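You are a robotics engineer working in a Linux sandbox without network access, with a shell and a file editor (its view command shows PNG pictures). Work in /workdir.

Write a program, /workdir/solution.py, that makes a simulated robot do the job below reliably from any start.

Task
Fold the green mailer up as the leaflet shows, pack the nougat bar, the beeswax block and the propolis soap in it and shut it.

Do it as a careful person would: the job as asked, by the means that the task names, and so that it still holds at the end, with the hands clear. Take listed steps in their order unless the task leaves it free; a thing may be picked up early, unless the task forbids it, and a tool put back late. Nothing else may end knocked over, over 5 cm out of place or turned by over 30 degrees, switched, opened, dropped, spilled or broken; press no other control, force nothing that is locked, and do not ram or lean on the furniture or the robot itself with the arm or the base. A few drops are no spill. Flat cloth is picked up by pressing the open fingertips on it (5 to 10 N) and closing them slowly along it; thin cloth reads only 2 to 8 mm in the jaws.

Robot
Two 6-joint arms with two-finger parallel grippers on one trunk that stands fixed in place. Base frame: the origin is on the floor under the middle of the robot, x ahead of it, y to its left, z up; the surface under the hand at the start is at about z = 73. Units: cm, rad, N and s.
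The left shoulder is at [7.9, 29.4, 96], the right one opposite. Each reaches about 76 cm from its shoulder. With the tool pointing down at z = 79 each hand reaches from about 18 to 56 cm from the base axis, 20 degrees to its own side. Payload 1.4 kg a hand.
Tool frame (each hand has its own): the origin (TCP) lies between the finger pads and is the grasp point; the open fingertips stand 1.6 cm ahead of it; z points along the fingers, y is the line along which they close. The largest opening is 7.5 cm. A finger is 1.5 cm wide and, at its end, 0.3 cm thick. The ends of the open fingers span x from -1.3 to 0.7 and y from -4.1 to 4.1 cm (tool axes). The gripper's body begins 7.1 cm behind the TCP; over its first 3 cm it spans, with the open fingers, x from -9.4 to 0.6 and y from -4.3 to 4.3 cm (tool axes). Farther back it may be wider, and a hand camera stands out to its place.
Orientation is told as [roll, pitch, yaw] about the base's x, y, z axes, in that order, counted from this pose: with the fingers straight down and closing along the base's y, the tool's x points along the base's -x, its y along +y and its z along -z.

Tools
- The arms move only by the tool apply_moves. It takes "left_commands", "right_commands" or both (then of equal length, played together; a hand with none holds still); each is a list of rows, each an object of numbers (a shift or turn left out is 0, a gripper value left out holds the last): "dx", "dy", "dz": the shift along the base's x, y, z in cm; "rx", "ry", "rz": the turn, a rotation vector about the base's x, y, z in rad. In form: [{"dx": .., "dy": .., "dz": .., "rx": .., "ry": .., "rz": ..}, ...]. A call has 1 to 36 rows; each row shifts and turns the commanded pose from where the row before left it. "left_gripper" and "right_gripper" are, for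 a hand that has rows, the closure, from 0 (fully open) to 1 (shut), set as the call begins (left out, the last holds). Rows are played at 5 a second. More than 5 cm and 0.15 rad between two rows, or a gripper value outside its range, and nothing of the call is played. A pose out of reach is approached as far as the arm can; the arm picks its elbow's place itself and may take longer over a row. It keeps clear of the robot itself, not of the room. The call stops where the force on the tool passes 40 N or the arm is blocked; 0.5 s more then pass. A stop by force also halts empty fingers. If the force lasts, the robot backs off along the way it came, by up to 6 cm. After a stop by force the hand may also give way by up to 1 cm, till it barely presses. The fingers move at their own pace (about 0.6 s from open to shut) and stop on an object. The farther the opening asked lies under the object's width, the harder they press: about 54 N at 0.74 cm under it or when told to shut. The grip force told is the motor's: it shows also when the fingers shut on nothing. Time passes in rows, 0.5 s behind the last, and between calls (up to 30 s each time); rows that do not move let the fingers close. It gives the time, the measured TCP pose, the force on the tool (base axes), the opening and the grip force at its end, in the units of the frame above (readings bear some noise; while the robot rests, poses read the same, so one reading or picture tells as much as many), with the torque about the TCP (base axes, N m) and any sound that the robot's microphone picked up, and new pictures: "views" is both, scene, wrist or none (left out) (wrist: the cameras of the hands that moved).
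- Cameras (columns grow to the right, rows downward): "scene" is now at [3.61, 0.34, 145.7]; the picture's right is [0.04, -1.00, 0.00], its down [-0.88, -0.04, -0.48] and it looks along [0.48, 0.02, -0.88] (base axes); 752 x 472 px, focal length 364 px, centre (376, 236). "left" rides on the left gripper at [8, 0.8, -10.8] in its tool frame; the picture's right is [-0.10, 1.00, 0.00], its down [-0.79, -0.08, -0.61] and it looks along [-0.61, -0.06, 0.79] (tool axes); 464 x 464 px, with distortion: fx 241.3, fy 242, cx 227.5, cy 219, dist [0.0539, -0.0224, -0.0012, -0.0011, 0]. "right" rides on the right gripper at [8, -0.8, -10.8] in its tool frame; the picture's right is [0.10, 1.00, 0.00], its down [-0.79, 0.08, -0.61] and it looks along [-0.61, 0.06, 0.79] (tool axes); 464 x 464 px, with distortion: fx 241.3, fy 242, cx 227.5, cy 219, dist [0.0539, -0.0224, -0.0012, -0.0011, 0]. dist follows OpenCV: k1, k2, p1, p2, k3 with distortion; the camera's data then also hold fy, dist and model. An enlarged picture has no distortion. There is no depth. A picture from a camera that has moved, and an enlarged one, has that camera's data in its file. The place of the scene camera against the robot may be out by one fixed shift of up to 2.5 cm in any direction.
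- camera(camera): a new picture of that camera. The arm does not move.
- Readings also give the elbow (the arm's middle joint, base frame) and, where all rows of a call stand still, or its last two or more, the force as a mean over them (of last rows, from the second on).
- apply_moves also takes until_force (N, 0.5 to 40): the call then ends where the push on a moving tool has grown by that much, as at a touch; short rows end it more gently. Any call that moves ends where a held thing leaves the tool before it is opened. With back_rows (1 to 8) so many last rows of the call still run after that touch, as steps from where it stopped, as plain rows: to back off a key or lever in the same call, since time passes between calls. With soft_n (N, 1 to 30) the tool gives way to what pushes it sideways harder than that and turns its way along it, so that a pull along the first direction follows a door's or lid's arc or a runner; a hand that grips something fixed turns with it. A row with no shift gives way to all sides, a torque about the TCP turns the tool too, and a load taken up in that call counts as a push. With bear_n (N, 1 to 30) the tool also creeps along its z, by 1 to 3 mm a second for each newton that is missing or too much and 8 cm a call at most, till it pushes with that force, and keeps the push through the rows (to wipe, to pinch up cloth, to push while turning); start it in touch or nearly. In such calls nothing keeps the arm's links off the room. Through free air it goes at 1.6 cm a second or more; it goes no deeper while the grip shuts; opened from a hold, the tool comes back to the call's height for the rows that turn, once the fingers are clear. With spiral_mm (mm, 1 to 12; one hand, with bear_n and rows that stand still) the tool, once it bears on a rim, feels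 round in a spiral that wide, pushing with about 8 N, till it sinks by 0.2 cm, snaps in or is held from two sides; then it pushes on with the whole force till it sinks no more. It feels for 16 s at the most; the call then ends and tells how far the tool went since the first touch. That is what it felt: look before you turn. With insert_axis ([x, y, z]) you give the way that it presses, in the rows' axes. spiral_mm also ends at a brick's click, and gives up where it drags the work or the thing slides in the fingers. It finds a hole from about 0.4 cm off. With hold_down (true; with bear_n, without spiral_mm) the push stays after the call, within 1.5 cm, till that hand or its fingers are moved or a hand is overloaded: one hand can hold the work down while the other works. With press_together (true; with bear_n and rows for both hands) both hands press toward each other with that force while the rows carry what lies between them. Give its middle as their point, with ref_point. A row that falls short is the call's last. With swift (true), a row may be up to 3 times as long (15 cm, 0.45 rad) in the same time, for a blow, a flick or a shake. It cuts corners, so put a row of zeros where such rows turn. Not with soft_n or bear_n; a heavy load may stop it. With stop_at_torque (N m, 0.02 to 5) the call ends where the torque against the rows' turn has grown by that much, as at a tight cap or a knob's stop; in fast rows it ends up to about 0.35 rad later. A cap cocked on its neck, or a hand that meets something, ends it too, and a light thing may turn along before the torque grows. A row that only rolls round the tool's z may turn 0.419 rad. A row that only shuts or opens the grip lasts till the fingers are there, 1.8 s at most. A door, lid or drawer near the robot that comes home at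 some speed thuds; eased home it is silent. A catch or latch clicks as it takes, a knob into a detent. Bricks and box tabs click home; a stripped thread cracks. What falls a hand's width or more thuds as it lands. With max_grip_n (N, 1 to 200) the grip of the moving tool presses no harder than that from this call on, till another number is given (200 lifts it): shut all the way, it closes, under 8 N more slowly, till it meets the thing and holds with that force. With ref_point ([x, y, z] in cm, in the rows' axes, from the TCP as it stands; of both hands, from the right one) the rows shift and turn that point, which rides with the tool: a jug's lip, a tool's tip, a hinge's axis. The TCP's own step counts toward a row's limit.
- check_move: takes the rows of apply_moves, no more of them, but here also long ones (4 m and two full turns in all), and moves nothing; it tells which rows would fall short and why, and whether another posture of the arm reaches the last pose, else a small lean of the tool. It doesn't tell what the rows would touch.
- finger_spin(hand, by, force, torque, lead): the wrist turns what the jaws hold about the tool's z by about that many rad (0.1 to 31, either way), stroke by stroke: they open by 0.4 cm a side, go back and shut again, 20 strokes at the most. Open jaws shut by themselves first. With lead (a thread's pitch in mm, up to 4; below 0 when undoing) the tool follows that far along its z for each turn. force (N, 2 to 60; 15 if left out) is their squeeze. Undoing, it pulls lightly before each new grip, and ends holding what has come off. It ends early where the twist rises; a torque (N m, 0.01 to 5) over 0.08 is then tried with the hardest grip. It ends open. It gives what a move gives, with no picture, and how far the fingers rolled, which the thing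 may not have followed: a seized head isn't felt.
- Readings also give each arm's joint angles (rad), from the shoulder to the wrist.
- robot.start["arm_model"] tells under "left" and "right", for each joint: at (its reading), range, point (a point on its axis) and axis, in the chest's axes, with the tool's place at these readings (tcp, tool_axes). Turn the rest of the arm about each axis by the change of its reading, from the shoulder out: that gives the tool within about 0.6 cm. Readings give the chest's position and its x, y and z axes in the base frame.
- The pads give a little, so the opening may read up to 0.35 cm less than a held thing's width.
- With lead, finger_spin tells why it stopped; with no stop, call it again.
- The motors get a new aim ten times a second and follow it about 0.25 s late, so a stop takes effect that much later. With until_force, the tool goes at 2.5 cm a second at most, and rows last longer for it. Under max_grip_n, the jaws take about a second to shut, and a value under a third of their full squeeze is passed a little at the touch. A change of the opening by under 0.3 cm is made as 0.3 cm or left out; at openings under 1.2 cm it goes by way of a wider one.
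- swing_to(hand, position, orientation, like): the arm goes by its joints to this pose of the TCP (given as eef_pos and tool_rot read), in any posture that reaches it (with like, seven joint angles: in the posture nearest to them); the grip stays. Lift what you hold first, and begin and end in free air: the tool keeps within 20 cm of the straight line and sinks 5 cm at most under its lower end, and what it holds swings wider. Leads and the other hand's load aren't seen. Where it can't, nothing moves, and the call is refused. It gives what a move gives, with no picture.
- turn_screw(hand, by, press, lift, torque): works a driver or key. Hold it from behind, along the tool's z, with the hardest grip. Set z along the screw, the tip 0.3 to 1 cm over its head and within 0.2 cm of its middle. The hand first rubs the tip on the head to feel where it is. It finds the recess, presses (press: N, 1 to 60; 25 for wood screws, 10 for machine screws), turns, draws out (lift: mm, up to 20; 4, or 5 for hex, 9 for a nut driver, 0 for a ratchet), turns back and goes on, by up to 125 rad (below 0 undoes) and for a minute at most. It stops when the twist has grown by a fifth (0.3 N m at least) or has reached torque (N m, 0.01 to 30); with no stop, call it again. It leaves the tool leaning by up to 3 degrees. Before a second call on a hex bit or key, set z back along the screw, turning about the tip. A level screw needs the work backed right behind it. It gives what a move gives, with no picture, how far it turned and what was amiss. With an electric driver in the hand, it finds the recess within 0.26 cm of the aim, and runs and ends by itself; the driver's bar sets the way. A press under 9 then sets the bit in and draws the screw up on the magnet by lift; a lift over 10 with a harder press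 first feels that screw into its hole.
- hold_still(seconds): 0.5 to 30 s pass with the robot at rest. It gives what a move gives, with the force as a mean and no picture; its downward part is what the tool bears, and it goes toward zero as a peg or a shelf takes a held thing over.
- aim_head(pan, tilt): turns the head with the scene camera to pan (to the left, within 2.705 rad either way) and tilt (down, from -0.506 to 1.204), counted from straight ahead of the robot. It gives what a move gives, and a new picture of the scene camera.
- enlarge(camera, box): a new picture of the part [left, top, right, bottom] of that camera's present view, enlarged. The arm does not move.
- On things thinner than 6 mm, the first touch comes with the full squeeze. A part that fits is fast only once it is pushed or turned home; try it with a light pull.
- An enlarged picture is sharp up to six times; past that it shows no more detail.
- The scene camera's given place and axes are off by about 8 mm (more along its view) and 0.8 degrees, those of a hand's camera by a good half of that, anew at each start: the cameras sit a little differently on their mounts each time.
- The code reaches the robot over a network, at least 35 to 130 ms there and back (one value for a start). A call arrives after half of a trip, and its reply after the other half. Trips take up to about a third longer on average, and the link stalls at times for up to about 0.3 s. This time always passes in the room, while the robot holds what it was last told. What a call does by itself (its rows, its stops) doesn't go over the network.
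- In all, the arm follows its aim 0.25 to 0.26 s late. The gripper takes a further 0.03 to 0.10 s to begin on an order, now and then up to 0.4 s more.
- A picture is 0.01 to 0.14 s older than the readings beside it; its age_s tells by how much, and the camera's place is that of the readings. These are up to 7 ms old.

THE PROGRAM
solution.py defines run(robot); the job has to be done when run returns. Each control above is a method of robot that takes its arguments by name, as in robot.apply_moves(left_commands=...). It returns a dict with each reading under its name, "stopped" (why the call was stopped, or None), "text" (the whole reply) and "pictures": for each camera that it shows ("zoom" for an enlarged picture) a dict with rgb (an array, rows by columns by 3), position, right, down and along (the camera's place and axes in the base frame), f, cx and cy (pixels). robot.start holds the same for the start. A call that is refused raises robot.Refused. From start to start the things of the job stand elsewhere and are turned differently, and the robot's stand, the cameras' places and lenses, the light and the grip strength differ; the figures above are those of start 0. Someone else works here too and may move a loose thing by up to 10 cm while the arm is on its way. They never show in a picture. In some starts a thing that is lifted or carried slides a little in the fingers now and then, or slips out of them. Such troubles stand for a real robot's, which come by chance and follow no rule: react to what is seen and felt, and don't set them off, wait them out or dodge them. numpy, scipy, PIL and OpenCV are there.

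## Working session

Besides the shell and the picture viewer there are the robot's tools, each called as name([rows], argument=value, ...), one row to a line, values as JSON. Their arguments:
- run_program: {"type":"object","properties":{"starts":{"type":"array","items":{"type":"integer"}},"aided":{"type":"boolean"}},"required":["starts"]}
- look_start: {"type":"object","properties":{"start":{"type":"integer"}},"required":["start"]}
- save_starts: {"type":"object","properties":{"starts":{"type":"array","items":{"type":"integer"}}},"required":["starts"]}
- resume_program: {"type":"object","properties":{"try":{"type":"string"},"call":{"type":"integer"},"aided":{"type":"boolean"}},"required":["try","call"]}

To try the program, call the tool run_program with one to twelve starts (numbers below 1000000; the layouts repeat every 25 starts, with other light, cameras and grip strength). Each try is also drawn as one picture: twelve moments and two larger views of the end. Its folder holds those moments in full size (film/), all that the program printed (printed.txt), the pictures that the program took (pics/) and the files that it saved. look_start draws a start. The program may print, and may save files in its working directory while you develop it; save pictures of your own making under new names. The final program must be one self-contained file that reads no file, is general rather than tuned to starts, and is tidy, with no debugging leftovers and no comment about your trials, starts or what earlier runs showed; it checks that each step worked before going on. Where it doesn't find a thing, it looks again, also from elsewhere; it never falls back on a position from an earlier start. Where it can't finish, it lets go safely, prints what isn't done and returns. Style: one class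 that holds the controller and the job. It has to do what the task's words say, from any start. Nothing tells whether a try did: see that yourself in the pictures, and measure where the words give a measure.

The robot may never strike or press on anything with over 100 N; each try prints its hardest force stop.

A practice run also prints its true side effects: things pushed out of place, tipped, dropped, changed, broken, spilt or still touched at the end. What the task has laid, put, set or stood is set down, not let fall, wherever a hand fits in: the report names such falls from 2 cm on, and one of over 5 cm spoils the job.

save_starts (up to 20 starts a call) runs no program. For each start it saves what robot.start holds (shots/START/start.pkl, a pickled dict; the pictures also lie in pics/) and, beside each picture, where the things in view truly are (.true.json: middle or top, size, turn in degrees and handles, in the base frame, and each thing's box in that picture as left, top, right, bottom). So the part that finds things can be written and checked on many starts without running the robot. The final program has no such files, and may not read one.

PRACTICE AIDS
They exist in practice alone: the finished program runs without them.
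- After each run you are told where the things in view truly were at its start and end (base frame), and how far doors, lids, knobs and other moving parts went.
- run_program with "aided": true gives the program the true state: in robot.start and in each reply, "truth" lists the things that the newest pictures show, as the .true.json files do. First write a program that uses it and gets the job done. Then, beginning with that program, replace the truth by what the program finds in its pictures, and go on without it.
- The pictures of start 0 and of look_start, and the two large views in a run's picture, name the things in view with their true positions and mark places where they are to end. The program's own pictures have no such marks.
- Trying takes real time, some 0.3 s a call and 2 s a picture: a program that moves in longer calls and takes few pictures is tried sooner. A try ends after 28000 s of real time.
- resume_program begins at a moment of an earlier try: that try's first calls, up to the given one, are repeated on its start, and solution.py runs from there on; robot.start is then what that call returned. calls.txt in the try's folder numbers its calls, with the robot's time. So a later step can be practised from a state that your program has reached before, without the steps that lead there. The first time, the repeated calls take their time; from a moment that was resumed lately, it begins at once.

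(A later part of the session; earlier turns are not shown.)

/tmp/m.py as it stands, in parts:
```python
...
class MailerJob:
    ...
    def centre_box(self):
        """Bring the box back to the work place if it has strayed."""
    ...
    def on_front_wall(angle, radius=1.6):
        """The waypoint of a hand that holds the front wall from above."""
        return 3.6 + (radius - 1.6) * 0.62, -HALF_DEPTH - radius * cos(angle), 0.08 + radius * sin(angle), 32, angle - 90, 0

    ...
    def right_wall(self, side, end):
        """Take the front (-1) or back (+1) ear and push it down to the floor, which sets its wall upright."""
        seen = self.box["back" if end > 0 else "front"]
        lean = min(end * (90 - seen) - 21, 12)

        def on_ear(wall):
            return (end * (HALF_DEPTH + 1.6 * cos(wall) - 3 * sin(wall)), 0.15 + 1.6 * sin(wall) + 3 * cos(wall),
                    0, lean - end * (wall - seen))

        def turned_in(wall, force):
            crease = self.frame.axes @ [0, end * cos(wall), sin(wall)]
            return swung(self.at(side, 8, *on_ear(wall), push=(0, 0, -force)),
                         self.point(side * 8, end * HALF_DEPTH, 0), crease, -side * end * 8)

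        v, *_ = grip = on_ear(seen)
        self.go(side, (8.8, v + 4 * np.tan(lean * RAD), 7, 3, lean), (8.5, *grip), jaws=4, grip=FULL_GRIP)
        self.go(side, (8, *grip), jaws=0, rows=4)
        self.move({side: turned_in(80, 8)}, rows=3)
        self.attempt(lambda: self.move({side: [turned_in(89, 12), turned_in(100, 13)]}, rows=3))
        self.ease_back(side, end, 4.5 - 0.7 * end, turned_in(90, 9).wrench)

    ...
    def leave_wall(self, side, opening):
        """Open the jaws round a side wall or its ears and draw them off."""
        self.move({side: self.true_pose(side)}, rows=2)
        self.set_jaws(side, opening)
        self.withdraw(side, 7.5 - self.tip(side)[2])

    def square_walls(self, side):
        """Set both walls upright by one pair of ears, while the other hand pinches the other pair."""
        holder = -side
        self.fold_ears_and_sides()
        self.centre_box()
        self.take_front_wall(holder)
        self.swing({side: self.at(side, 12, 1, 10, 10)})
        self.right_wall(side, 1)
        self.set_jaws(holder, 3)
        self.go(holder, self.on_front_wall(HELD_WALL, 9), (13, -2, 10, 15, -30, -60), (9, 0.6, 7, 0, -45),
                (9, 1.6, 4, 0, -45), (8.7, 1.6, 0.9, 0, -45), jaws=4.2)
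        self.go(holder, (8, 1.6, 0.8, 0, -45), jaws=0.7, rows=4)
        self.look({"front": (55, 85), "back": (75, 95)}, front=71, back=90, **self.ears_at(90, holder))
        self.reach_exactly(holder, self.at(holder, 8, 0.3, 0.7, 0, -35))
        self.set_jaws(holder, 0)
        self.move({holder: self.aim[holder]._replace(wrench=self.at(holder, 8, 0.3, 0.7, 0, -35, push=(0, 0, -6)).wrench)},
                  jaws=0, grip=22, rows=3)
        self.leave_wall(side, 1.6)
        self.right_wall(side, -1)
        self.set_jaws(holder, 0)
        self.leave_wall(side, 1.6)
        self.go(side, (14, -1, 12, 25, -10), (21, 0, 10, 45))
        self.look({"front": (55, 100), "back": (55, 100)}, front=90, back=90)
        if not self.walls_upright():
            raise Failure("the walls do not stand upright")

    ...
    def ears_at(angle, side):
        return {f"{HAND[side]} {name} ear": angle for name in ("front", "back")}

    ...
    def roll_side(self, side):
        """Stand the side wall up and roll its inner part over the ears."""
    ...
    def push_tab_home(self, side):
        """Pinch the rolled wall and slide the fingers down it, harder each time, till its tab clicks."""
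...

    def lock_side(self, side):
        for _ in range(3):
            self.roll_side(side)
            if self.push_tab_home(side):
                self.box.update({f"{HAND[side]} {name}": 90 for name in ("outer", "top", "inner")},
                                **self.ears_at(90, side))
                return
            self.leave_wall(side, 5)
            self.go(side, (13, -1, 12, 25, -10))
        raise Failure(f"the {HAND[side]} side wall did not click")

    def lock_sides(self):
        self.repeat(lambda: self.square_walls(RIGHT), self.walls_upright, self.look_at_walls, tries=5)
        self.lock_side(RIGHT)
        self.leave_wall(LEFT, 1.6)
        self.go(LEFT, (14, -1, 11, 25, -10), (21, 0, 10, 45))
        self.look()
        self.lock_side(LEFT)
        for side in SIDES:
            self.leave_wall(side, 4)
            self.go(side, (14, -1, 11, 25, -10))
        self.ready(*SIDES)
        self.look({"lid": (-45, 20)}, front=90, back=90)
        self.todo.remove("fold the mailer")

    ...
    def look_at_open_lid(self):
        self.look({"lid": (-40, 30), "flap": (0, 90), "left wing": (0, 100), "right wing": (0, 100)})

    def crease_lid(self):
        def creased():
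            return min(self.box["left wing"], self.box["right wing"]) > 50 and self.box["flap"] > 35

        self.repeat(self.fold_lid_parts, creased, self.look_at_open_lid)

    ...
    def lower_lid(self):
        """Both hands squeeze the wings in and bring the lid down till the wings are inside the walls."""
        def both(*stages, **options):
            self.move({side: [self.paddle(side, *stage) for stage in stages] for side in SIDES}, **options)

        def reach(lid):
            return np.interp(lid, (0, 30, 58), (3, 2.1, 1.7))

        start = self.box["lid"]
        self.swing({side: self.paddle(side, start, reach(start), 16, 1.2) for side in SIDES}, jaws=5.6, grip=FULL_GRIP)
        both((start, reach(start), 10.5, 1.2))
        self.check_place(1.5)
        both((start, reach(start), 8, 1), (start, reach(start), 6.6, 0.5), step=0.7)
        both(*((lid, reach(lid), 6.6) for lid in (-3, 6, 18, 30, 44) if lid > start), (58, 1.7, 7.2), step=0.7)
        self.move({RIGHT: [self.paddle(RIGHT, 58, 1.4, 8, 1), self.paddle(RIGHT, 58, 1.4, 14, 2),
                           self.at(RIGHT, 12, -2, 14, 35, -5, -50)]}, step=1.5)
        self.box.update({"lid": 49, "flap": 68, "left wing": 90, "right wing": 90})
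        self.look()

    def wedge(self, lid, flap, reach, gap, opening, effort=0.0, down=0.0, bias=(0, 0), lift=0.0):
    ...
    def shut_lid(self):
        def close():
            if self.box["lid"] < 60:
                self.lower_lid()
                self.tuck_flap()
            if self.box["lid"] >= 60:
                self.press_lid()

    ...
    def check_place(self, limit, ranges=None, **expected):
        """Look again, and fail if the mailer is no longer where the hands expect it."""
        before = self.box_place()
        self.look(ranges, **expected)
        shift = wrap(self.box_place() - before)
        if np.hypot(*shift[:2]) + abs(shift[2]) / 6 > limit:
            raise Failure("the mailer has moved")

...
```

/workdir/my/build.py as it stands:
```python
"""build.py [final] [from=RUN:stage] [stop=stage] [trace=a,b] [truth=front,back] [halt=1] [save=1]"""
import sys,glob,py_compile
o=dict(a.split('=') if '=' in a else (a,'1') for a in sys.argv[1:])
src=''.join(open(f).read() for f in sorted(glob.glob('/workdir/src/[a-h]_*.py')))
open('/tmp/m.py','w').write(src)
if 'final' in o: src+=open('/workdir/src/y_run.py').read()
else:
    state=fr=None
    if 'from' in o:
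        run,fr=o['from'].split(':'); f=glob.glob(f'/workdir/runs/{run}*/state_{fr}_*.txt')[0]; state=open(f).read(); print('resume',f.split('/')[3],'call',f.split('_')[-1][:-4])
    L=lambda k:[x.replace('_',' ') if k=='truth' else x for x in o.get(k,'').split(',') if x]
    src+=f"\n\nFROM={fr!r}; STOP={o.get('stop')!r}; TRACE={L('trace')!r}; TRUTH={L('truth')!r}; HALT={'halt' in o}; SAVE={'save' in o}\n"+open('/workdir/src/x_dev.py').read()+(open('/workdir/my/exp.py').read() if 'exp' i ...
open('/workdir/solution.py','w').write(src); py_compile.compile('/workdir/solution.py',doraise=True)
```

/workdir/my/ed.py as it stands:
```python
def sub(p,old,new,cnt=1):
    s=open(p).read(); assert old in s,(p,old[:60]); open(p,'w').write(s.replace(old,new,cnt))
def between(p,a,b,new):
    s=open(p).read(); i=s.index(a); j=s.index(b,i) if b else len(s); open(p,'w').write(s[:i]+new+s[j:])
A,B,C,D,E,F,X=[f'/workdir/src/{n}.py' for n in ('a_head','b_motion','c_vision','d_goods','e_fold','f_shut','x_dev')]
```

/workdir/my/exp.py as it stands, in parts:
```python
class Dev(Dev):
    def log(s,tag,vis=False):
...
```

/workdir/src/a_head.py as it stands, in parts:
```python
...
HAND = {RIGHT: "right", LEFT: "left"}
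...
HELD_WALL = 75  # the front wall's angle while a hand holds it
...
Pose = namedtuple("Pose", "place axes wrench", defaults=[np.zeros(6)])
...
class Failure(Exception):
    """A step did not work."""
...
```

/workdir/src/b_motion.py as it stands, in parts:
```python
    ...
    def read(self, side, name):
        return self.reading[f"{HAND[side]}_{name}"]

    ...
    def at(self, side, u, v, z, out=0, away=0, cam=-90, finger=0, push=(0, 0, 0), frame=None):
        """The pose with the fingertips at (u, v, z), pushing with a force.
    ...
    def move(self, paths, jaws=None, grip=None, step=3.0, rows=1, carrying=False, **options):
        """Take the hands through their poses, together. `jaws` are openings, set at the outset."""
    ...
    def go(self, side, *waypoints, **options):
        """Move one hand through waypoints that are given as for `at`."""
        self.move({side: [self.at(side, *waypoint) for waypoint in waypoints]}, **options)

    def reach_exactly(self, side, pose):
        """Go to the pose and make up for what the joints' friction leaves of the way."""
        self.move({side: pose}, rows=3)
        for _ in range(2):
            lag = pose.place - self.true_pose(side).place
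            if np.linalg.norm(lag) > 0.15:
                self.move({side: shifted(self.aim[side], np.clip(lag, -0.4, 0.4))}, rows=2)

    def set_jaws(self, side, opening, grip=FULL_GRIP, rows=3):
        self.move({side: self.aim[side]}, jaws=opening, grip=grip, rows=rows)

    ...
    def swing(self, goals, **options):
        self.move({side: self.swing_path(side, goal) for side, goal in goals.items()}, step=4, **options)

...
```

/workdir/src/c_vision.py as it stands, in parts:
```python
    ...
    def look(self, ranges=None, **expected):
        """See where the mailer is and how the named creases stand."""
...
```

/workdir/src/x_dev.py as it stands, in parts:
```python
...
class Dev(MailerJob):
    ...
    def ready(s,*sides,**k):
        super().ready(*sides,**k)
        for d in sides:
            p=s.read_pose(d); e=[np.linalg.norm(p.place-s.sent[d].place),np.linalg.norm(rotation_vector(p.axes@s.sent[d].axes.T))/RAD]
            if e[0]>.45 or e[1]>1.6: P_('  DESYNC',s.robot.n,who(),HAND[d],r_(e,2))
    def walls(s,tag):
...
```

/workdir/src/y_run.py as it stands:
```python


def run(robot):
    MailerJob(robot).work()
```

```bash
cd /workdir && python - <<'E'
exec(open('my/ed.py').read())
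sub(E,"- 21, 12)","- 21, 6)")
sub(E,"turned_in(100, 13)]","turned_in(103 - end, 13)]")
sub(E,"4.5 - 0.7 * end","6.3 - 2 * end")
sub(E,'''        self.swing({side: self.at(side, 12, 1, 10, 10)})
        self.right_wall(side, 1)
''','''        self.swing({side: self.at(side, 12, 1, 10, 10)})
        if self.box["back"] < 60:
            self.right_wall(side, 1)
            self.leave_wall(side, 1.6)
            self.box["back"] = 69
        self.right_wall(side, 1)
''')
between(E,"        self.go(holder, self.on_front_wall(HELD_WALL, 9), (13","        self.leave_wall(side, 1.6)\n        self.right_wall(side, -1)",'''        self.go(holder, self.on_front_wall(HELD_WALL, 9), (13, -2, 10, 15, -30, -60), (9, -0.4, 7, 0, -45),
                (9, 0.6, 4, 0, -45), (8.7, 0.7, 0.9, 0, -45), jaws=4.6)
        self.go(holder, (8, 0.7, 0.8, 0, -45), jaws=0.7, rows=4)
        self.look({"front": (55, 85), "back": (75, 95)}, front=71, back=90, **self.ears_at(90, holder))
        pinch = self.at(holder, 8, 0.45, 0.7, 0, -35, push=(0, 0, -6))
        self.reach_exactly(holder, Pose(pinch.place, pinch.axes))
        self.set_jaws(holder, 0)
        self.move({holder: self.aim[holder]._replace(wrench=pinch.wrench)}, jaws=0, grip=22, rows=3)
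''')
between(E,"    def lock_side(self, side):","    def lock_sides",'''    def lock_side(self, side):
        self.roll_side(side)
        if not self.push_tab_home(side):
            raise Failure(f"the {HAND[side]} side wall did not click")
        self.box.update({f"{HAND[side]} {name}": 90 for name in ("outer", "top", "inner")}, **self.ears_at(90, side))

''')
sub(F,'''        self.box.update({"lid": 49, "flap": 68, "left wing": 90, "right wing": 90})
        self.look()
''','''        self.box.update({"flap": 68, "left wing": 90, "right wing": 90})
        self.check_place(2, {"lid": (-20, 58)}, lid=49)
        if self.box["lid"] < 30:
            raise Failure("the lid did not come down")
''')
sub(F,'''            if self.box["lid"] < 60:
                self.lower_lid()''','''            if self.box["lid"] < 20:
                self.look_at_open_lid()
                self.crease_lid()
                self.centre_box()
            if self.box["lid"] < 60:
                self.lower_lid()''')
sub(X,"if e[0]>.45 or e[1]>1.6","if e[0]>.8 or e[1]>2")
E
cat > my/sum.py <<'E'
import sys,glob,re
for d in sorted(glob.glob(f'/workdir/runs/{sys.argv[1]}_*')):
    L=open(d+'/log.txt').read().split('\n'); st=''; out=[]; w=[]
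    for l in L:
        if l.startswith('=='): st=l.split()[1]+'@'+l.split()[3]; continue
        if 'WALLS' in l:
            m=dict(re.findall(r'(F|B)=([\d.]+)',l))
            if 'floor' not in l and not ('eased' in l and float(m.get('F',0))<80): w.append(l.split()[2][0]+m.get('F','-')+'/'+m.get('B','-'))
            continue
        if 'heard' in l and 'click' in l: w.append('!'); continue
        if re.search('LET GO|STOP|limit|DESYNC|heard|Error|WIDTH',l):
            if 'held thing' in l and 'LET' not in l: continue
            l=re.sub(r"stopped in row \d+ |the force on the tool passed its limit at|\(the readings.*|None \[.row \d+ \(row \d+: |\(1 is at the shoulder\)|Failure|a move was stopped|the arm would | and [\d.]+ rad.*",'',l.strip())
            if out and out[-1][0]==st and re.sub(r'[\d.]+','',out[-1][1])==re.sub(r'[\d.]+','',l[:80]): continue
            out.append((st,l[:80]))
    e=[i for i,l in enumerate(L) if l.startswith('END')]
    print('#',d.split('/')[-1],L[e[0]] if e else 'no end',' '.join(re.findall(r'\b[LT]=\S+',L[e[0]+1])) if e else '',' '.join(w))
    last=None
    for s,l in out[:int(sys.argv[2]) if len(sys.argv)>2 else 8]:
        print('  ',s if s!=last else '',l); last=s
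E
python my/build.py
```

```text
(no output)
```

run_program(starts=[103,107,112,118,101,109], aided=true)

```text
start 103: the program ran to its end; ended at 774 s after 524 calls; force stops 0; side effects: none; picture: runs/115_start103/film.png
truly, at the start (base frame, cm): green mailer middle [38.0, -0.6, 73.1], turned -79.0 degrees; nougat bar middle [59.1, 16.4, 73.8], turned 119.0 degrees; green mailer inside top [38.3, -0.6, 73.3], turned -79.0 degrees; beeswax block middle [46.9, 19.9, 73.8], turned -128.0 degrees; propolis soap middle [57.5, -19.3, 73.9], turned 123.0 degrees; green mailer left inner wall middle [34.8, 15.2, 73.1], turned to 0.0 degrees (shut 90.0, open 0.0); green mailer left wall top middle [35.3, 12.6, 73.1], turned to -0.0 degrees (shut 90.0, open 0.0); green mailer left outer wall middle [35.8, 9.9, 73.1], turned to -0.0 degrees (shut 90.0, open 0.0); green mailer left back ear middle [42.8, 10.5, 73.1], turned to 0.0 degrees (shut 90.0, open 0.0); green mailer left front ear middle [29.2, 7.8, 73.1], turned to -0.0 degrees (shut 90.0, open 0.0); green mailer left lid wing middle [49.9, 10.8, 73.1], turned to 0.0 degrees (shut 90.0, open 0.0); green mailer front wall middle [31.1, -2.0, 73.1], turned to 0.0 degrees (shut 90.0, open 0.0); green mailer right front ear middle [33.1, -11.8, 73.1], turned to -0.0 degrees (shut 90.0, open 0.0); green mailer back wall middle [44.9, 0.8, 73.1], turned to -0.0 degrees (shut 90.0, open 0.0); green mailer right outer wall middle [40.1, -11.2, 73.1], turned to -0.0 degrees (shut 90.0, open 0.0); green mailer lid middle [51.6, 2.1, 73.1], turned to -0.0 degrees (shut 90.0, open 0.0)
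truly, at the end (base frame, cm): green mailer middle [41.8, -0.1, 73.1], turned -88.0 degrees; nougat bar middle [44.9, -0.1, 74.1], turned 92.0 degrees; green mailer inside top [42.2, 0.0, 73.3], turned -88.0 degrees; beeswax block middle [40.2, 3.0, 74.1], turned 94.0 degrees; propolis soap middle [40.6, -3.5, 74.2], turned -87.0 degrees; green mailer left lid wing middle [44.1, 7.8, 82.4], turned to 70.7 degrees (shut 90.0, open 0.0); green mailer left wall top middle [41.4, 8.0, 78.0], turned to 82.1 degrees (shut 90.0, open 0.0); green mailer right lid wing middle [44.7, -7.7, 82.4], turned to 69.7 degrees (shut 90.0, open 0.0); green mailer right wall top middle [42.1, -8.1, 78.0], turned to 78.3 degrees (shut 90.0, open 0.0); green mailer left outer wall middle [41.4, 8.3, 75.6], turned to 89.5 degrees (shut 90.0, open 0.0); green mailer left front ear middle [38.7, 7.8, 75.4], turned to 89.4 degrees (shut 90.0, open 0.0); green mailer right front ear middle [39.4, -8.2, 75.4], turned to 89.4 degrees (shut 90.0, open 0.0); green mailer right outer wall middle [42.1, -8.4, 75.6], turned to 89.5 degrees (shut 90.0, open 0.0); green mailer left inner wall middle [41.4, 7.6, 75.7], turned to 96.9 degrees (shut 90.0, open 0.0); green mailer right inner wall middle [42.1, -7.7, 75.8], turned to 100.6 degrees (shut 90.0, open 0.0); green mailer tuck flap middle [44.0, 0.0, 88.1], turned to 49.8 degrees (shut 90.0, open 0.0)
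truly, parts that move: green mailer left inner wall turns from 90 (shut) to 0 (open) degrees: 0 at the start, 0 to 111.5 on the way, 96.9 at the end; green mailer left wall top turns from 90 (shut) to 0 (open) degrees: -0 at the start, -0 to 99.3 on the way, 82.1 at the end; green mailer left outer wall turns from 90 (shut) to 0 (open) degrees: -0 at the start, -0 to 90.5 on the way, 89.5 at the end; green mailer left back ear turns from 90 (shut) to 0 (open) degrees: 0 at the start, -7.9 to 132.1 on the way, 89.3 at the end; green mailer left front ear turns from 90 (shut) to 0 (open) degrees: -0 at the start, -12 to 144.4 on the way, 89.4 at the end; green mailer left lid wing turns from 90 (shut) to 0 (open) degrees: 0 at the start, -2.3 to 136.8 on the way, 70.7 at the end; green mailer front wall turns from 90 (shut) to 0 (open) degrees: 0 at the start, 0 to 141.2 on the way, 89.6 at the end; green mailer right front ear turns from 90 (shut) to 0 (open) degrees: -0 at the start, -12 to 150.9 on the way, 89.4 at the end
trying again: the lid did not come down
trying again: the lid did not come down
trying again: the lid did not come down
trying again: the lid did not come down
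trying again: the lid did not come down
stopped: a step did not work after several tries; not done: shut the mailer

start 107: the program ran to its end; ended at 642 s after 448 calls; force stops 0; side effects: none; picture: runs/115_start107/film.png
truly, at the start (base frame, cm): green mailer middle [55.6, 11.7, 73.1], turned 114.0 degrees; nougat bar middle [50.1, 41.1, 73.8], turned 12.0 degrees; green mailer inside top [55.2, 11.6, 73.3], turned 114.0 degrees; beeswax block middle [39.9, 31.5, 73.8], turned 146.0 degrees; propolis soap middle [44.3, -8.9, 73.9], turned -162.0 degrees; green mailer tuck flap middle [36.8, 3.5, 73.1], turned to -0.0 degrees (shut 90.0, open 0.0); green mailer lid middle [42.8, 6.1, 73.1], turned to -0.0 degrees (shut 90.0, open 0.0); green mailer left lid wing middle [46.3, -2.0, 73.1], turned to 0.0 degrees (shut 90.0, open 0.0); green mailer right lid wing middle [39.2, 14.3, 73.1], turned to 0.0 degrees (shut 90.0, open 0.0); green mailer back wall middle [49.1, 8.9, 73.1], turned to -0.0 degrees (shut 90.0, open 0.0); green mailer right back ear middle [45.3, 18.1, 73.1], turned to 0.0 degrees (shut 90.0, open 0.0); green mailer right inner wall middle [49.1, 26.5, 73.1], turned to 0.0 degrees (shut 90.0, open 0.0); green mailer left back ear middle [53.3, -0.2, 73.1], turned to 0.0 degrees (shut 90.0, open 0.0); green mailer right wall top middle [50.2, 24.1, 73.1], turned to -0.0 degrees (shut 90.0, open 0.0); green mailer right outer wall middle [51.3, 21.6, 73.1], turned to -0.0 degrees (shut 90.0, open 0.0); green mailer left outer wall middle [59.9, 1.9, 73.1], turned to -0.0 degrees (shut 90.0, open 0.0)
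truly, at the end (base frame, cm): green mailer middle [40.9, 0.1, 73.1], turned -89.0 degrees; green mailer right wall top middle [40.9, -8.0, 78.0], turned to 81.2 degrees (shut 90.0, open 0.0); green mailer left wall top middle [40.8, 8.1, 78.0], turned to 81.7 degrees (shut 90.0, open 0.0); green mailer right front ear middle [38.2, -8.0, 75.4], turned to 89.4 degrees (shut 90.0, open 0.0); green mailer right outer wall middle [40.9, -8.3, 75.6], turned to 89.5 degrees (shut 90.0, open 0.0); green mailer right inner wall middle [40.9, -7.6, 75.7], turned to 97.9 degrees (shut 90.0, open 0.0); green mailer left front ear middle [38.1, 8.0, 75.4], turned to 89.3 degrees (shut 90.0, open 0.0); green mailer left outer wall middle [40.8, 8.4, 75.6], turned to 89.5 degrees (shut 90.0, open 0.0); green mailer right lid wing middle [41.0, -7.2, 76.0], turned to 88.6 degrees (shut 90.0, open 0.0); green mailer left inner wall middle [40.8, 7.7, 75.7], turned to 97.4 degrees (shut 90.0, open 0.0); green mailer left lid wing middle [40.8, 7.3, 76.0], turned to 88.6 degrees (shut 90.0, open 0.0); green mailer lid middle [40.9, 0.1, 77.7], turned to 91.5 degrees (shut 90.0, open 0.0); green mailer front wall middle [36.2, 0.0, 75.5], turned to 89.1 degrees (shut 90.0, open 0.0); green mailer tuck flap middle [36.5, 0.0, 75.4], turned to 88.0 degrees (shut 90.0, open 0.0); green mailer back wall middle [45.4, 0.1, 75.6], turned to 91.5 degrees (shut 90.0, open 0.0)
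truly, parts that move: green mailer tuck flap turns from 90 (shut) to 0 (open) degrees: -0 at the start, -17.4 to 119.8 on the way, 88 at the end; green mailer lid turns from 90 (shut) to 0 (open) degrees: -0 at the start, -38.9 to 91.5 on the way, 91.5 at the end; green mailer left lid wing turns from 90 (shut) to 0 (open) degrees: 0 at the start, -4.3 to 141.5 on the way, 88.6 at the end; green mailer right lid wing turns from 90 (shut) to 0 (open) degrees: 0 at the start, -2.5 to 141.6 on the way, 88.6 at the end; green mailer back wall turns from 90 (shut) to 0 (open) degrees: -0 at the start, -0 to 138 on the way, 91.5 at the end; green mailer right back ear turns from 90 (shut) to 0 (open) degrees: 0 at the start, -5.8 to 142.2 on the way, 89.4 at the end; green mailer right inner wall turns from 90 (shut) to 0 (open) degrees: 0 at the start, 0 to 112.3 on the way, 97.9 at the end; green mailer left back ear turns from 90 (shut) to 0 (open) degrees: 0 at the start, -9.4 to 134.4 on the way, 89.4 at the end

start 112: the program ran to its end; ended at 745 s after 543 calls; force stops 0; side effects: none; picture: runs/115_start112/film.png
truly, at the start (base frame, cm): green mailer middle [37.1, -4.5, 73.1], turned -70.0 degrees; nougat bar middle [45.1, 19.5, 73.8], turned -27.0 degrees; green mailer inside top [37.5, -4.4, 73.3], turned -70.0 degrees; beeswax block middle [32.7, 28.7, 73.8], turned -93.0 degrees; propolis soap middle [51.4, -26.0, 73.9], turned -44.0 degrees; green mailer right front ear middle [34.0, -16.2, 73.1], turned to -0.0 degrees (shut 90.0, open 0.0); green mailer right outer wall middle [40.8, -14.6, 73.1], turned to -0.0 degrees (shut 90.0, open 0.0); green mailer right wall top middle [41.7, -17.2, 73.1], turned to -0.0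 degrees (shut 90.0, open 0.0); green mailer right inner wall middle [42.6, -19.7, 73.1], turned to 0.0 degrees (shut 90.0, open 0.0); green mailer front wall middle [30.5, -6.9, 73.1], turned to 0.0 degrees (shut 90.0, open 0.0); green mailer right back ear middle [47.0, -11.5, 73.1], turned to 0.0 degrees (shut 90.0, open 0.0); green mailer back wall middle [43.7, -2.1, 73.1], turned to -0.0 degrees (shut 90.0, open 0.0); green mailer left inner wall middle [31.6, 10.7, 73.1], turned to 0.0 degrees (shut 90.0, open 0.0); green mailer left wall top middle [32.5, 8.2, 73.1], turned to -0.0 degrees (shut 90.0, open 0.0); green mailer right lid wing middle [53.3, -8.1, 73.1], turned to 0.0 degrees (shut 90.0, open 0.0); green mailer left outer wall middle [33.4, 5.6, 73.1], turned to -0.0 degrees (shut 90.0, open 0.0)
truly, at the end (base frame, cm): green mailer middle [40.8, 0.6, 73.1], turned -84.0 degrees; nougat bar middle [39.8, 48.9, 73.8], turned -14.0 degrees; green mailer inside top [41.2, 0.6, 73.3], turned -84.0 degrees; beeswax block middle [40.4, 36.6, 73.8], turned -14.0 degrees; propolis soap middle [41.1, -36.5, 73.9], turned 15.0 degrees; green mailer right inner wall middle [42.4, -14.3, 77.3], turned to 1.1 degrees (shut 90.0, open 0.0); green mailer left inner wall middle [39.1, 16.4, 75.1], turned to 1.2 degrees (shut 90.0, open 0.0); green mailer right wall top middle [42.1, -12.1, 75.8], turned to 1.0 degrees (shut 90.0, open 0.0); green mailer left wall top middle [39.4, 13.9, 74.4], turned to 1.1 degrees (shut 90.0, open 0.0); green mailer right outer wall middle [41.9, -9.7, 74.4], turned to 31.4 degrees (shut 90.0, open 0.0); green mailer right front ear middle [38.1, -8.2, 75.9], turned to 76.0 degrees (shut 90.0, open 0.0); green mailer left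 outer wall middle [39.6, 11.2, 73.7], turned to 13.7 degrees (shut 90.0, open 0.0); green mailer left front ear middle [36.3, 8.8, 75.9], turned to 70.8 degrees (shut 90.0, open 0.0); green mailer left back ear middle [43.9, 10.0, 75.9], turned to 59.8 degrees (shut 90.0, open 0.0); green mailer left lid wing middle [49.6, 10.5, 80.8], turned to 0.2 degrees (shut 90.0, open 0.0); green mailer right back ear middle [45.8, -7.8, 76.0], turned to 64.0 degrees (shut 90.0, open 0.0)
truly, parts that move: green mailer right front ear turns from 90 (shut) to 0 (open) degrees: -0 at the start, -10.5 to 150.7 on the way, 76 at the end; green mailer right outer wall turns from 90 (shut) to 0 (open) degrees: -0 at the start, -0 to 88 on the way, 31.4 at the end; green mailer right wall top turns from 90 (shut) to 0 (open) degrees: -0 at the start, -0 to 8.6 on the way, 1 at the end; green mailer right inner wall turns from 90 (shut) to 0 (open) degrees: 0 at the start, 0 to 7.4 on the way, 1.1 at the end; green mailer front wall turns from 90 (shut) to 0 (open) degrees: 0 at the start, 0 to 140.2 on the way, 71.1 at the end; green mailer right back ear turns from 90 (shut) to 0 (open) degrees: 0 at the start, -10.4 to 128.1 on the way, 64 at the end; green mailer back wall turns from 90 (shut) to 0 (open) degrees: -0 at the start, -0 to 136 on the way, 63.4 at the end; green mailer left inner wall turns from 90 (shut) to 0 (open) degrees: 0 at the start, 0 to 7.5 on the way, 1.2 at the end
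trying again: a move was stopped (stopped in row 6 (right hand): the force on the tool changed by as much as was asked; the commanded pose now lies on the row's line, as far along as the tool got)
trying again: the walls do not stand upright
trying again: the walls do not stand upright
trying again: the walls do not stand upright
trying again: the walls do not stand upright
trying again: the walls do not stand upright
stopped: a step did not work after several tries; not done: fold the mailer, pack the nougat bar, pack the beeswax block, pack the propolis soap, shut the mailer

start 118: the program ran to its end; ended at 679 s after 454 calls; force stops 0; side effects: none; picture: runs/115_start118/film.png
truly, at the start (base frame, cm): green mailer middle [47.8, -5.4, 73.1], turned 9.0 degrees; nougat bar middle [63.6, 17.9, 73.8], turned -167.0 degrees; green mailer inside top [47.7, -5.0, 73.3], turned 9.0 degrees; beeswax block middle [50.0, 23.9, 73.8], turned -156.0 degrees; propolis soap middle [42.7, -33.5, 73.9], turned 118.0 degrees; green mailer left front ear middle [38.9, -13.7, 73.1], turned to -0.0 degrees (shut 90.0, open 0.0); green mailer left wall top middle [34.4, -7.4, 73.1], turned to -0.0 degrees (shut 90.0, open 0.0); green mailer left outer wall middle [37.1, -7.0, 73.1], turned to -0.0 degrees (shut 90.0, open 0.0); green mailer left inner wall middle [31.8, -7.8, 73.1], turned to 0.0 degrees (shut 90.0, open 0.0); green mailer front wall middle [48.8, -12.4, 73.1], turned to 0.0 degrees (shut 90.0, open 0.0); green mailer left back ear middle [36.9, -0.1, 73.1], turned to 0.0 degrees (shut 90.0, open 0.0); green mailer back wall middle [46.7, 1.6, 73.1], turned to -0.0 degrees (shut 90.0, open 0.0); green mailer left lid wing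 middle [36.9, 7.1, 73.1], turned to 0.0 degrees (shut 90.0, open 0.0); green mailer right front ear middle [58.6, -10.8, 73.1], turned to -0.0 degrees (shut 90.0, open 0.0); green mailer right outer wall middle [58.4, -3.8, 73.1], turned to -0.0 degrees (shut 90.0, open 0.0); green mailer lid middle [45.7, 8.4, 73.1], turned to -0.0 degrees (shut 90.0, open 0.0)
truly, at the end (base frame, cm): green mailer middle [40.8, -1.2, 73.1], turned -87.0 degrees; green mailer right wall top middle [41.2, -9.3, 78.0], turned to 82.4 degrees (shut 90.0, open 0.0); green mailer right front ear middle [38.5, -9.4, 75.4], turned to 89.3 degrees (shut 90.0, open 0.0); green mailer right outer wall middle [41.2, -9.6, 75.6], turned to 89.4 degrees (shut 90.0, open 0.0); green mailer left wall top middle [40.4, 6.8, 78.0], turned to 81.7 degrees (shut 90.0, open 0.0); green mailer right inner wall middle [41.2, -8.9, 75.7], turned to 96.7 degrees (shut 90.0, open 0.0); green mailer right lid wing middle [41.2, -8.5, 76.0], turned to 88.6 degrees (shut 90.0, open 0.0); green mailer left outer wall middle [40.4, 7.1, 75.6], turned to 89.5 degrees (shut 90.0, open 0.0); green mailer left front ear middle [37.7, 6.6, 75.4], turned to 89.4 degrees (shut 90.0, open 0.0); green mailer left inner wall middle [40.4, 6.4, 75.7], turned to 97.4 degrees (shut 90.0, open 0.0); green mailer left lid wing middle [40.5, 6.0, 76.0], turned to 88.6 degrees (shut 90.0, open 0.0); green mailer lid middle [40.8, -1.2, 77.7], turned to 91.5 degrees (shut 90.0, open 0.0); green mailer front wall middle [36.1, -1.5, 75.5], turned to 89.1 degrees (shut 90.0, open 0.0); green mailer tuck flap middle [36.4, -1.5, 75.4], turned to 87.9 degrees (shut 90.0, open 0.0); green mailer back wall middle [45.4, -1.0, 75.6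], turned to 91.4 degrees (shut 90.0, open 0.0)
truly, parts that move: green mailer left front ear turns from 90 (shut) to 0 (open) degrees: -0 at the start, -11.6 to 144.3 on the way, 89.4 at the end; green mailer left wall top turns from 90 (shut) to 0 (open) degrees: -0 at the start, -0 to 99.2 on the way, 81.7 at the end; green mailer left outer wall turns from 90 (shut) to 0 (open) degrees: -0 at the start, -0 to 90.5 on the way, 89.5 at the end; green mailer left inner wall turns from 90 (shut) to 0 (open) degrees: 0 at the start, 0 to 110.8 on the way, 97.4 at the end; green mailer front wall turns from 90 (shut) to 0 (open) degrees: 0 at the start, 0 to 140.8 on the way, 89.1 at the end; green mailer left back ear turns from 90 (shut) to 0 (open) degrees: 0 at the start, -6.7 to 142.3 on the way, 89.3 at the end; green mailer back wall turns from 90 (shut) to 0 (open) degrees: -0 at the start, -0 to 138.7 on the way, 91.4 at the end; green mailer left lid wing turns from 90 (shut) to 0 (open) degrees: 0 at the start, -4.4 to 136.6 on the way, 88.6 at the end

start 101: the program ran to its end; ended at 61 s after 47 calls; force stops 0; side effects: none; picture: runs/115_start101/film.png
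truly, at the start (base frame, cm): green mailer middle [38.5, 5.2, 73.1], turned 143.0 degrees; nougat bar middle [26.6, 34.5, 73.8], turned -174.0 degrees; green mailer inside top [38.2, 4.8, 73.3], turned 143.0 degrees; beeswax block middle [33.3, 27.2, 73.8], turned 79.0 degrees; propolis soap middle [44.4, -16.0, 73.9], turned 101.0 degrees; green mailer right lid wing middle [22.9, -0.5, 73.1], turned to 0.0 degrees (shut 90.0, open 0.0); green mailer lid middle [30.0, -5.9, 73.1], turned to -0.0 degrees (shut 90.0, open 0.0); green mailer back wall middle [34.2, -0.5, 73.1], turned to -0.0 degrees (shut 90.0, open 0.0); green mailer right back ear middle [26.4, 5.7, 73.1], turned to 0.0 degrees (shut 90.0, open 0.0); green mailer tuck flap middle [26.0, -11.1, 73.1], turned to -0.0 degrees (shut 90.0, open 0.0); green mailer right front ear middle [34.8, 16.7, 73.1], turned to -0.0 degrees (shut 90.0, open 0.0); green mailer right inner wall middle [25.7, 15.0, 73.1], turned to 0.0 degrees (shut 90.0, open 0.0); green mailer right wall top middle [27.8, 13.4, 73.1], turned to -0.0 degrees (shut 90.0, open 0.0); green mailer left lid wing middle [37.0, -11.4, 73.1], turned to 0.0 degrees (shut 90.0, open 0.0); green mailer right outer wall middle [29.9, 11.7, 73.1], turned to -0.0 degrees (shut 90.0, open 0.0); green mailer left back ear middle [42.2, -6.4, 73.1], turned to 0.0 degrees (shut 90.0, open 0.0)
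truly, at the end (base frame, cm): green mailer middle [38.5, 5.2, 73.1], turned 143.0 degrees; nougat bar middle [26.6, 34.5, 73.8], turned -174.0 degrees; green mailer inside top [38.2, 4.8, 73.3], turned 143.0 degrees; beeswax block middle [33.3, 27.2, 73.8], turned 79.0 degrees; propolis soap middle [44.4, -16.0, 73.9], turned 101.0 degrees; green mailer right front ear middle [34.8, 16.7, 73.1], turned to -0.0 degrees (shut 90.0, open 0.0); green mailer left lid wing middle [37.0, -11.4, 73.1], turned to 0.0 degrees (shut 90.0, open 0.0); green mailer front wall middle [42.7, 10.7, 73.1], turned to 0.0 degrees (shut 90.0, open 0.0); green mailer right wall top middle [27.8, 13.4, 73.1], turned to -0.0 degrees (shut 90.0, open 0.0); green mailer right outer wall middle [29.9, 11.7, 73.1], turned to -0.0 degrees (shut 90.0, open 0.0); green mailer right inner wall middle [25.7, 15.0, 73.1], turned to 0.0 degrees (shut 90.0, open 0.0); green mailer tuck flap middle [26.0, -11.1, 73.1], turned to -0.0 degrees (shut 90.0, open 0.0); green mailer left back ear middle [42.2, -6.4, 73.1], turned to 0.0 degrees (shut 90.0, open 0.0); green mailer lid middle [30.0, -5.9, 73.1], turned to -0.0 degrees (shut 90.0, open 0.0); green mailer right back ear middle [26.4, 5.7, 73.1], turned to 0.0 degrees (shut 90.0, open 0.0); green mailer left front ear middle [50.6, 4.6, 73.1], turned to -0.0 degrees (shut 90.0, open 0.0)
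truly, parts that move: green mailer right lid wing turns from 90 (shut) to 0 (open) degrees: 0 at the start, 0 to 0 on the way, 0 at the end; green mailer lid turns from 90 (shut) to 0 (open) degrees: -0 at the start, -0 to -0 on the way, -0 at the end; green mailer back wall turns from 90 (shut) to 0 (open) degrees: -0 at the start, -0 to -0 on the way, -0 at the end; green mailer right back ear turns from 90 (shut) to 0 (open) degrees: 0 at the start, 0 to 0 on the way, 0 at the end; green mailer tuck flap turns from 90 (shut) to 0 (open) degrees: -0 at the start, -0 to -0 on the way, -0 at the end; green mailer right front ear turns from 90 (shut) to 0 (open) degrees: -0 at the start, -0 to -0 on the way, -0 at the end; green mailer right inner wall turns from 90 (shut) to 0 (open) degrees: 0 at the start, 0 to 0 on the way, 0 at the end; green mailer right wall top turns from 90 (shut) to 0 (open) degrees: -0 at the start, -0 to -0 on the way, -0 at the end
stopped: the nougat bar is not to be seen; not done: fold the mailer, pack the nougat bar, pack the beeswax block, pack the propolis soap, shut the mailer

start 109: the program ran to its end; ended at 655 s after 453 calls; force stops 0; side effects: none; picture: runs/115_start109/film.png
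truly, at the start (base frame, cm): green mailer middle [51.2, 11.7, 73.1], turned 64.0 degrees; nougat bar middle [48.0, 30.2, 73.8], turned -8.0 degrees; green mailer inside top [50.8, 11.8, 73.3], turned 64.0 degrees; beeswax block middle [48.7, 41.6, 73.8], turned -50.0 degrees; propolis soap middle [40.2, -19.7, 73.9], turned -135.0 degrees; green mailer left lid wing middle [34.7, 9.7, 73.1], turned to 0.0 degrees (shut 90.0, open 0.0); green mailer left back ear middle [40.7, 5.7, 73.1], turned to 0.0 degrees (shut 90.0, open 0.0); green mailer left inner wall middle [44.2, -2.9, 73.1], turned to 0.0 degrees (shut 90.0, open 0.0); green mailer left wall top middle [45.4, -0.5, 73.1], turned to -0.0 degrees (shut 90.0, open 0.0); green mailer left outer wall middle [46.5, 2.0, 73.1], turned to -0.0 degrees (shut 90.0, open 0.0); green mailer lid middle [38.6, 17.7, 73.1], turned to -0.0 degrees (shut 90.0, open 0.0); green mailer tuck flap middle [32.7, 20.5, 73.1], turned to -0.0 degrees (shut 90.0, open 0.0); green mailer left front ear middle [53.1, -0.3, 73.1], turned to -0.0 degrees (shut 90.0, open 0.0); green mailer back wall middle [44.8, 14.7, 73.1], turned to -0.0 degrees (shut 90.0, open 0.0); green mailer front wall middle [57.5, 8.6, 73.1], turned to 0.0 degrees (shut 90.0, open 0.0); green mailer right lid wing middle [42.4, 25.7, 73.1], turned to 0.0 degrees (shut 90.0, open 0.0)
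truly, at the end (base frame, cm): green mailer middle [40.5, 0.3, 73.1], turned -89.0 degrees; green mailer right wall top middle [40.6, -7.7, 78.0], turned to 80.3 degrees (shut 90.0, open 0.0); green mailer left wall top middle [40.3, 8.3, 78.0], turned to 88.2 degrees (shut 90.0, open 0.0); green mailer right outer wall middle [40.6, -8.1, 75.6], turned to 89.5 degrees (shut 90.0, open 0.0); green mailer right front ear middle [37.9, -7.8, 75.4], turned to 89.4 degrees (shut 90.0, open 0.0); green mailer left outer wall middle [40.3, 8.6, 75.6], turned to 89.4 degrees (shut 90.0, open 0.0); green mailer right inner wall middle [40.6, -7.4, 75.7], turned to 98.7 degrees (shut 90.0, open 0.0); green mailer left front ear middle [37.6, 8.2, 75.4], turned to 89.3 degrees (shut 90.0, open 0.0); green mailer right lid wing middle [40.7, -7.0, 76.0], turned to 88.6 degrees (shut 90.0, open 0.0); green mailer left inner wall middle [40.3, 7.9, 75.7], turned to 91.0 degrees (shut 90.0, open 0.0); green mailer left lid wing middle [40.4, 7.5, 76.0], turned to 88.6 degrees (shut 90.0, open 0.0); green mailer lid middle [40.5, 0.3, 77.7], turned to 91.5 degrees (shut 90.0, open 0.0); green mailer tuck flap middle [36.1, 0.2, 75.5], turned to 87.9 degrees (shut 90.0, open 0.0); green mailer front wall middle [35.8, 0.2, 75.5], turned to 89.2 degrees (shut 90.0, open 0.0); green mailer back wall middle [45.1, 0.4, 75.6], turned to 91.3 degrees (shut 90.0, open 0.0); leaflet middle [81.0, 17.3, 86.3], turned -101.0 degrees
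truly, parts that move: green mailer left lid wing turns from 90 (shut) to 0 (open) degrees: 0 at the start, -2.4 to 142 on the way, 88.6 at the end; green mailer left back ear turns from 90 (shut) to 0 (open) degrees: 0 at the start, -10.2 to 131 on the way, 89.3 at the end; green mailer left inner wall turns from 90 (shut) to 0 (open) degrees: 0 at the start, 0 to 108.6 on the way, 91 at the end; green mailer left wall top turns from 90 (shut) to 0 (open) degrees: -0 at the start, -0 to 99 on the way, 88.2 at the end; green mailer left outer wall turns from 90 (shut) to 0 (open) degrees: -0 at the start, -0.5 to 90.5 on the way, 89.4 at the end; green mailer lid turns from 90 (shut) to 0 (open) degrees: -0 at the start, -38.3 to 91.5 on the way, 91.5 at the end; green mailer tuck flap turns from 90 (shut) to 0 (open) degrees: -0 at the start, -17.2 to 128.8 on the way, 87.9 at the end; green mailer left front ear turns from 90 (shut) to 0 (open) degrees: -0 at the start, -13.2 to 143.3 on the way, 89.3 at the end
```

```bash
cd /workdir && python my/sum.py 115
```

```text
# 115_start101 END 46 60.6 5 L=-0 T=-0 
   clear_table@25 LET GO 40 ('the nougat bar is not to be seen')
# 115_start103 END 523 773.6 1 T=50 e91.7/86.9 r91.6/86.8 ! r89.6/86.7 !
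   crease_lid@401 STOP 402 fold_lid_parts:1543 joint 4 at its end ; short by 0.3 cm
    limit fold_lid_parts:1543 right 3 0.3
   shut_lid@427 LET GO 435 ('the lid did not come down')
    LET GO 517 ('a step did not work after several tries')
# 115_start107 END 447 641.4 0 L=92 T=88 e90.3/87.8 r90.6/88.0 ! r88.0/87.3 !
   crease_lid@384 STOP 385 fold_lid_parts:1543 joint 4 at its end ; short by 1.5 cm
    limit fold_lid_parts:1543 left 3 -0.1
# 115_start109 END 452 654.8 0 L=92 T=88 e90.3/89.6 r90.7/89.8 ! r88.1/87.4 !
   lock_sides@240 DESYNC 338 lock_sides:1451 left [0.45,2.68]
   pack_goods@339 DESYNC 356 pack:1500 left [0.54,2.49]
   crease_lid@390 STOP 391 fold_lid_parts:1543 joint 4 at its end ; short by 0.7 cm
# 115_start112 END 542 745.3 5  
   clear_table@25 STOP 51 take:930 (right hand): the force on the tool changed by as much as was a
    LET GO 51 (" ((right hand): the force on the tool changed by as much as was aske
   lock_sides@248 LET GO 298 ('the walls do not stand upright')
    LET GO 536 ('a step did not work after several tries')
# 115_start118 END 453 678.9 0 L=92 T=88 e90.3/89.7 r90.7/90.0 ! r88.1/87.4 !
   crease_lid@389 STOP 390 fold_lid_parts:1543 joint 4 at its end ; short by 1.0 cm
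    limit fold_lid_parts:1543 right 3 0.4
```

```bash
cd /workdir; wc -l src/*.py; ls runs | tail -15; cat my/build.py | head -80
```

```text
   179 src/a_head.py
   199 src/b_motion.py
   465 src/c_vision.py
   173 src/d_goods.py
   437 src/e_fold.py
   299 src/f_shut.py
    21 src/x_collect.py
   122 src/x_dev.py
     4 src/y_run.py
  1899 total
111_start0
112_start0
113_start124
114_start100
114_start103
114_start105
114_start107
114_start112
114_start118
115_start101
115_start103
115_start107
115_start109
115_start112
115_start118
"""build.py [final] [from=RUN:stage] [stop=stage] [trace=a,b] [truth=front,back] [halt=1] [save=1]"""
import sys,glob,py_compile
o=dict(a.split('=') if '=' in a else (a,'1') for a in sys.argv[1:])
src=''.join(open(f).read() for f in sorted(glob.glob('/workdir/src/[a-h]_*.py')))
open('/tmp/m.py','w').write(src)
if 'final' in o: src+=open('/workdir/src/y_run.py').read()
else:
    state=fr=None
    if 'from' in o:
        run,fr=o['from'].split(':'); f=glob.glob(f'/workdir/runs/{run}*/state_{fr}_*.txt')[0]; state=open(f).read(); print('resume',f.split('/')[3],'call',f.split('_')[-1][:-4])
    L=lambda k:[x.replace('_',' ') if k=='truth' else x for x in o.get(k,'').split(',') if x]
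    src+=f"\n\nFROM={fr!r}; STOP={o.get('stop')!r}; TRACE={L('trace')!r}; TRUTH={L('truth')!r}; HALT={'halt' in o}; SAVE={'save' in o}\n"+open('/workdir/src/x_dev.py').read()+(open('/workdir/my/exp.py').read() if 'exp' in o else '')+f"STATE={state!r}\n"
open('/workdir/solution.py','w').write(src); py_compile.compile('/workdir/solution.py',doraise=True)
```

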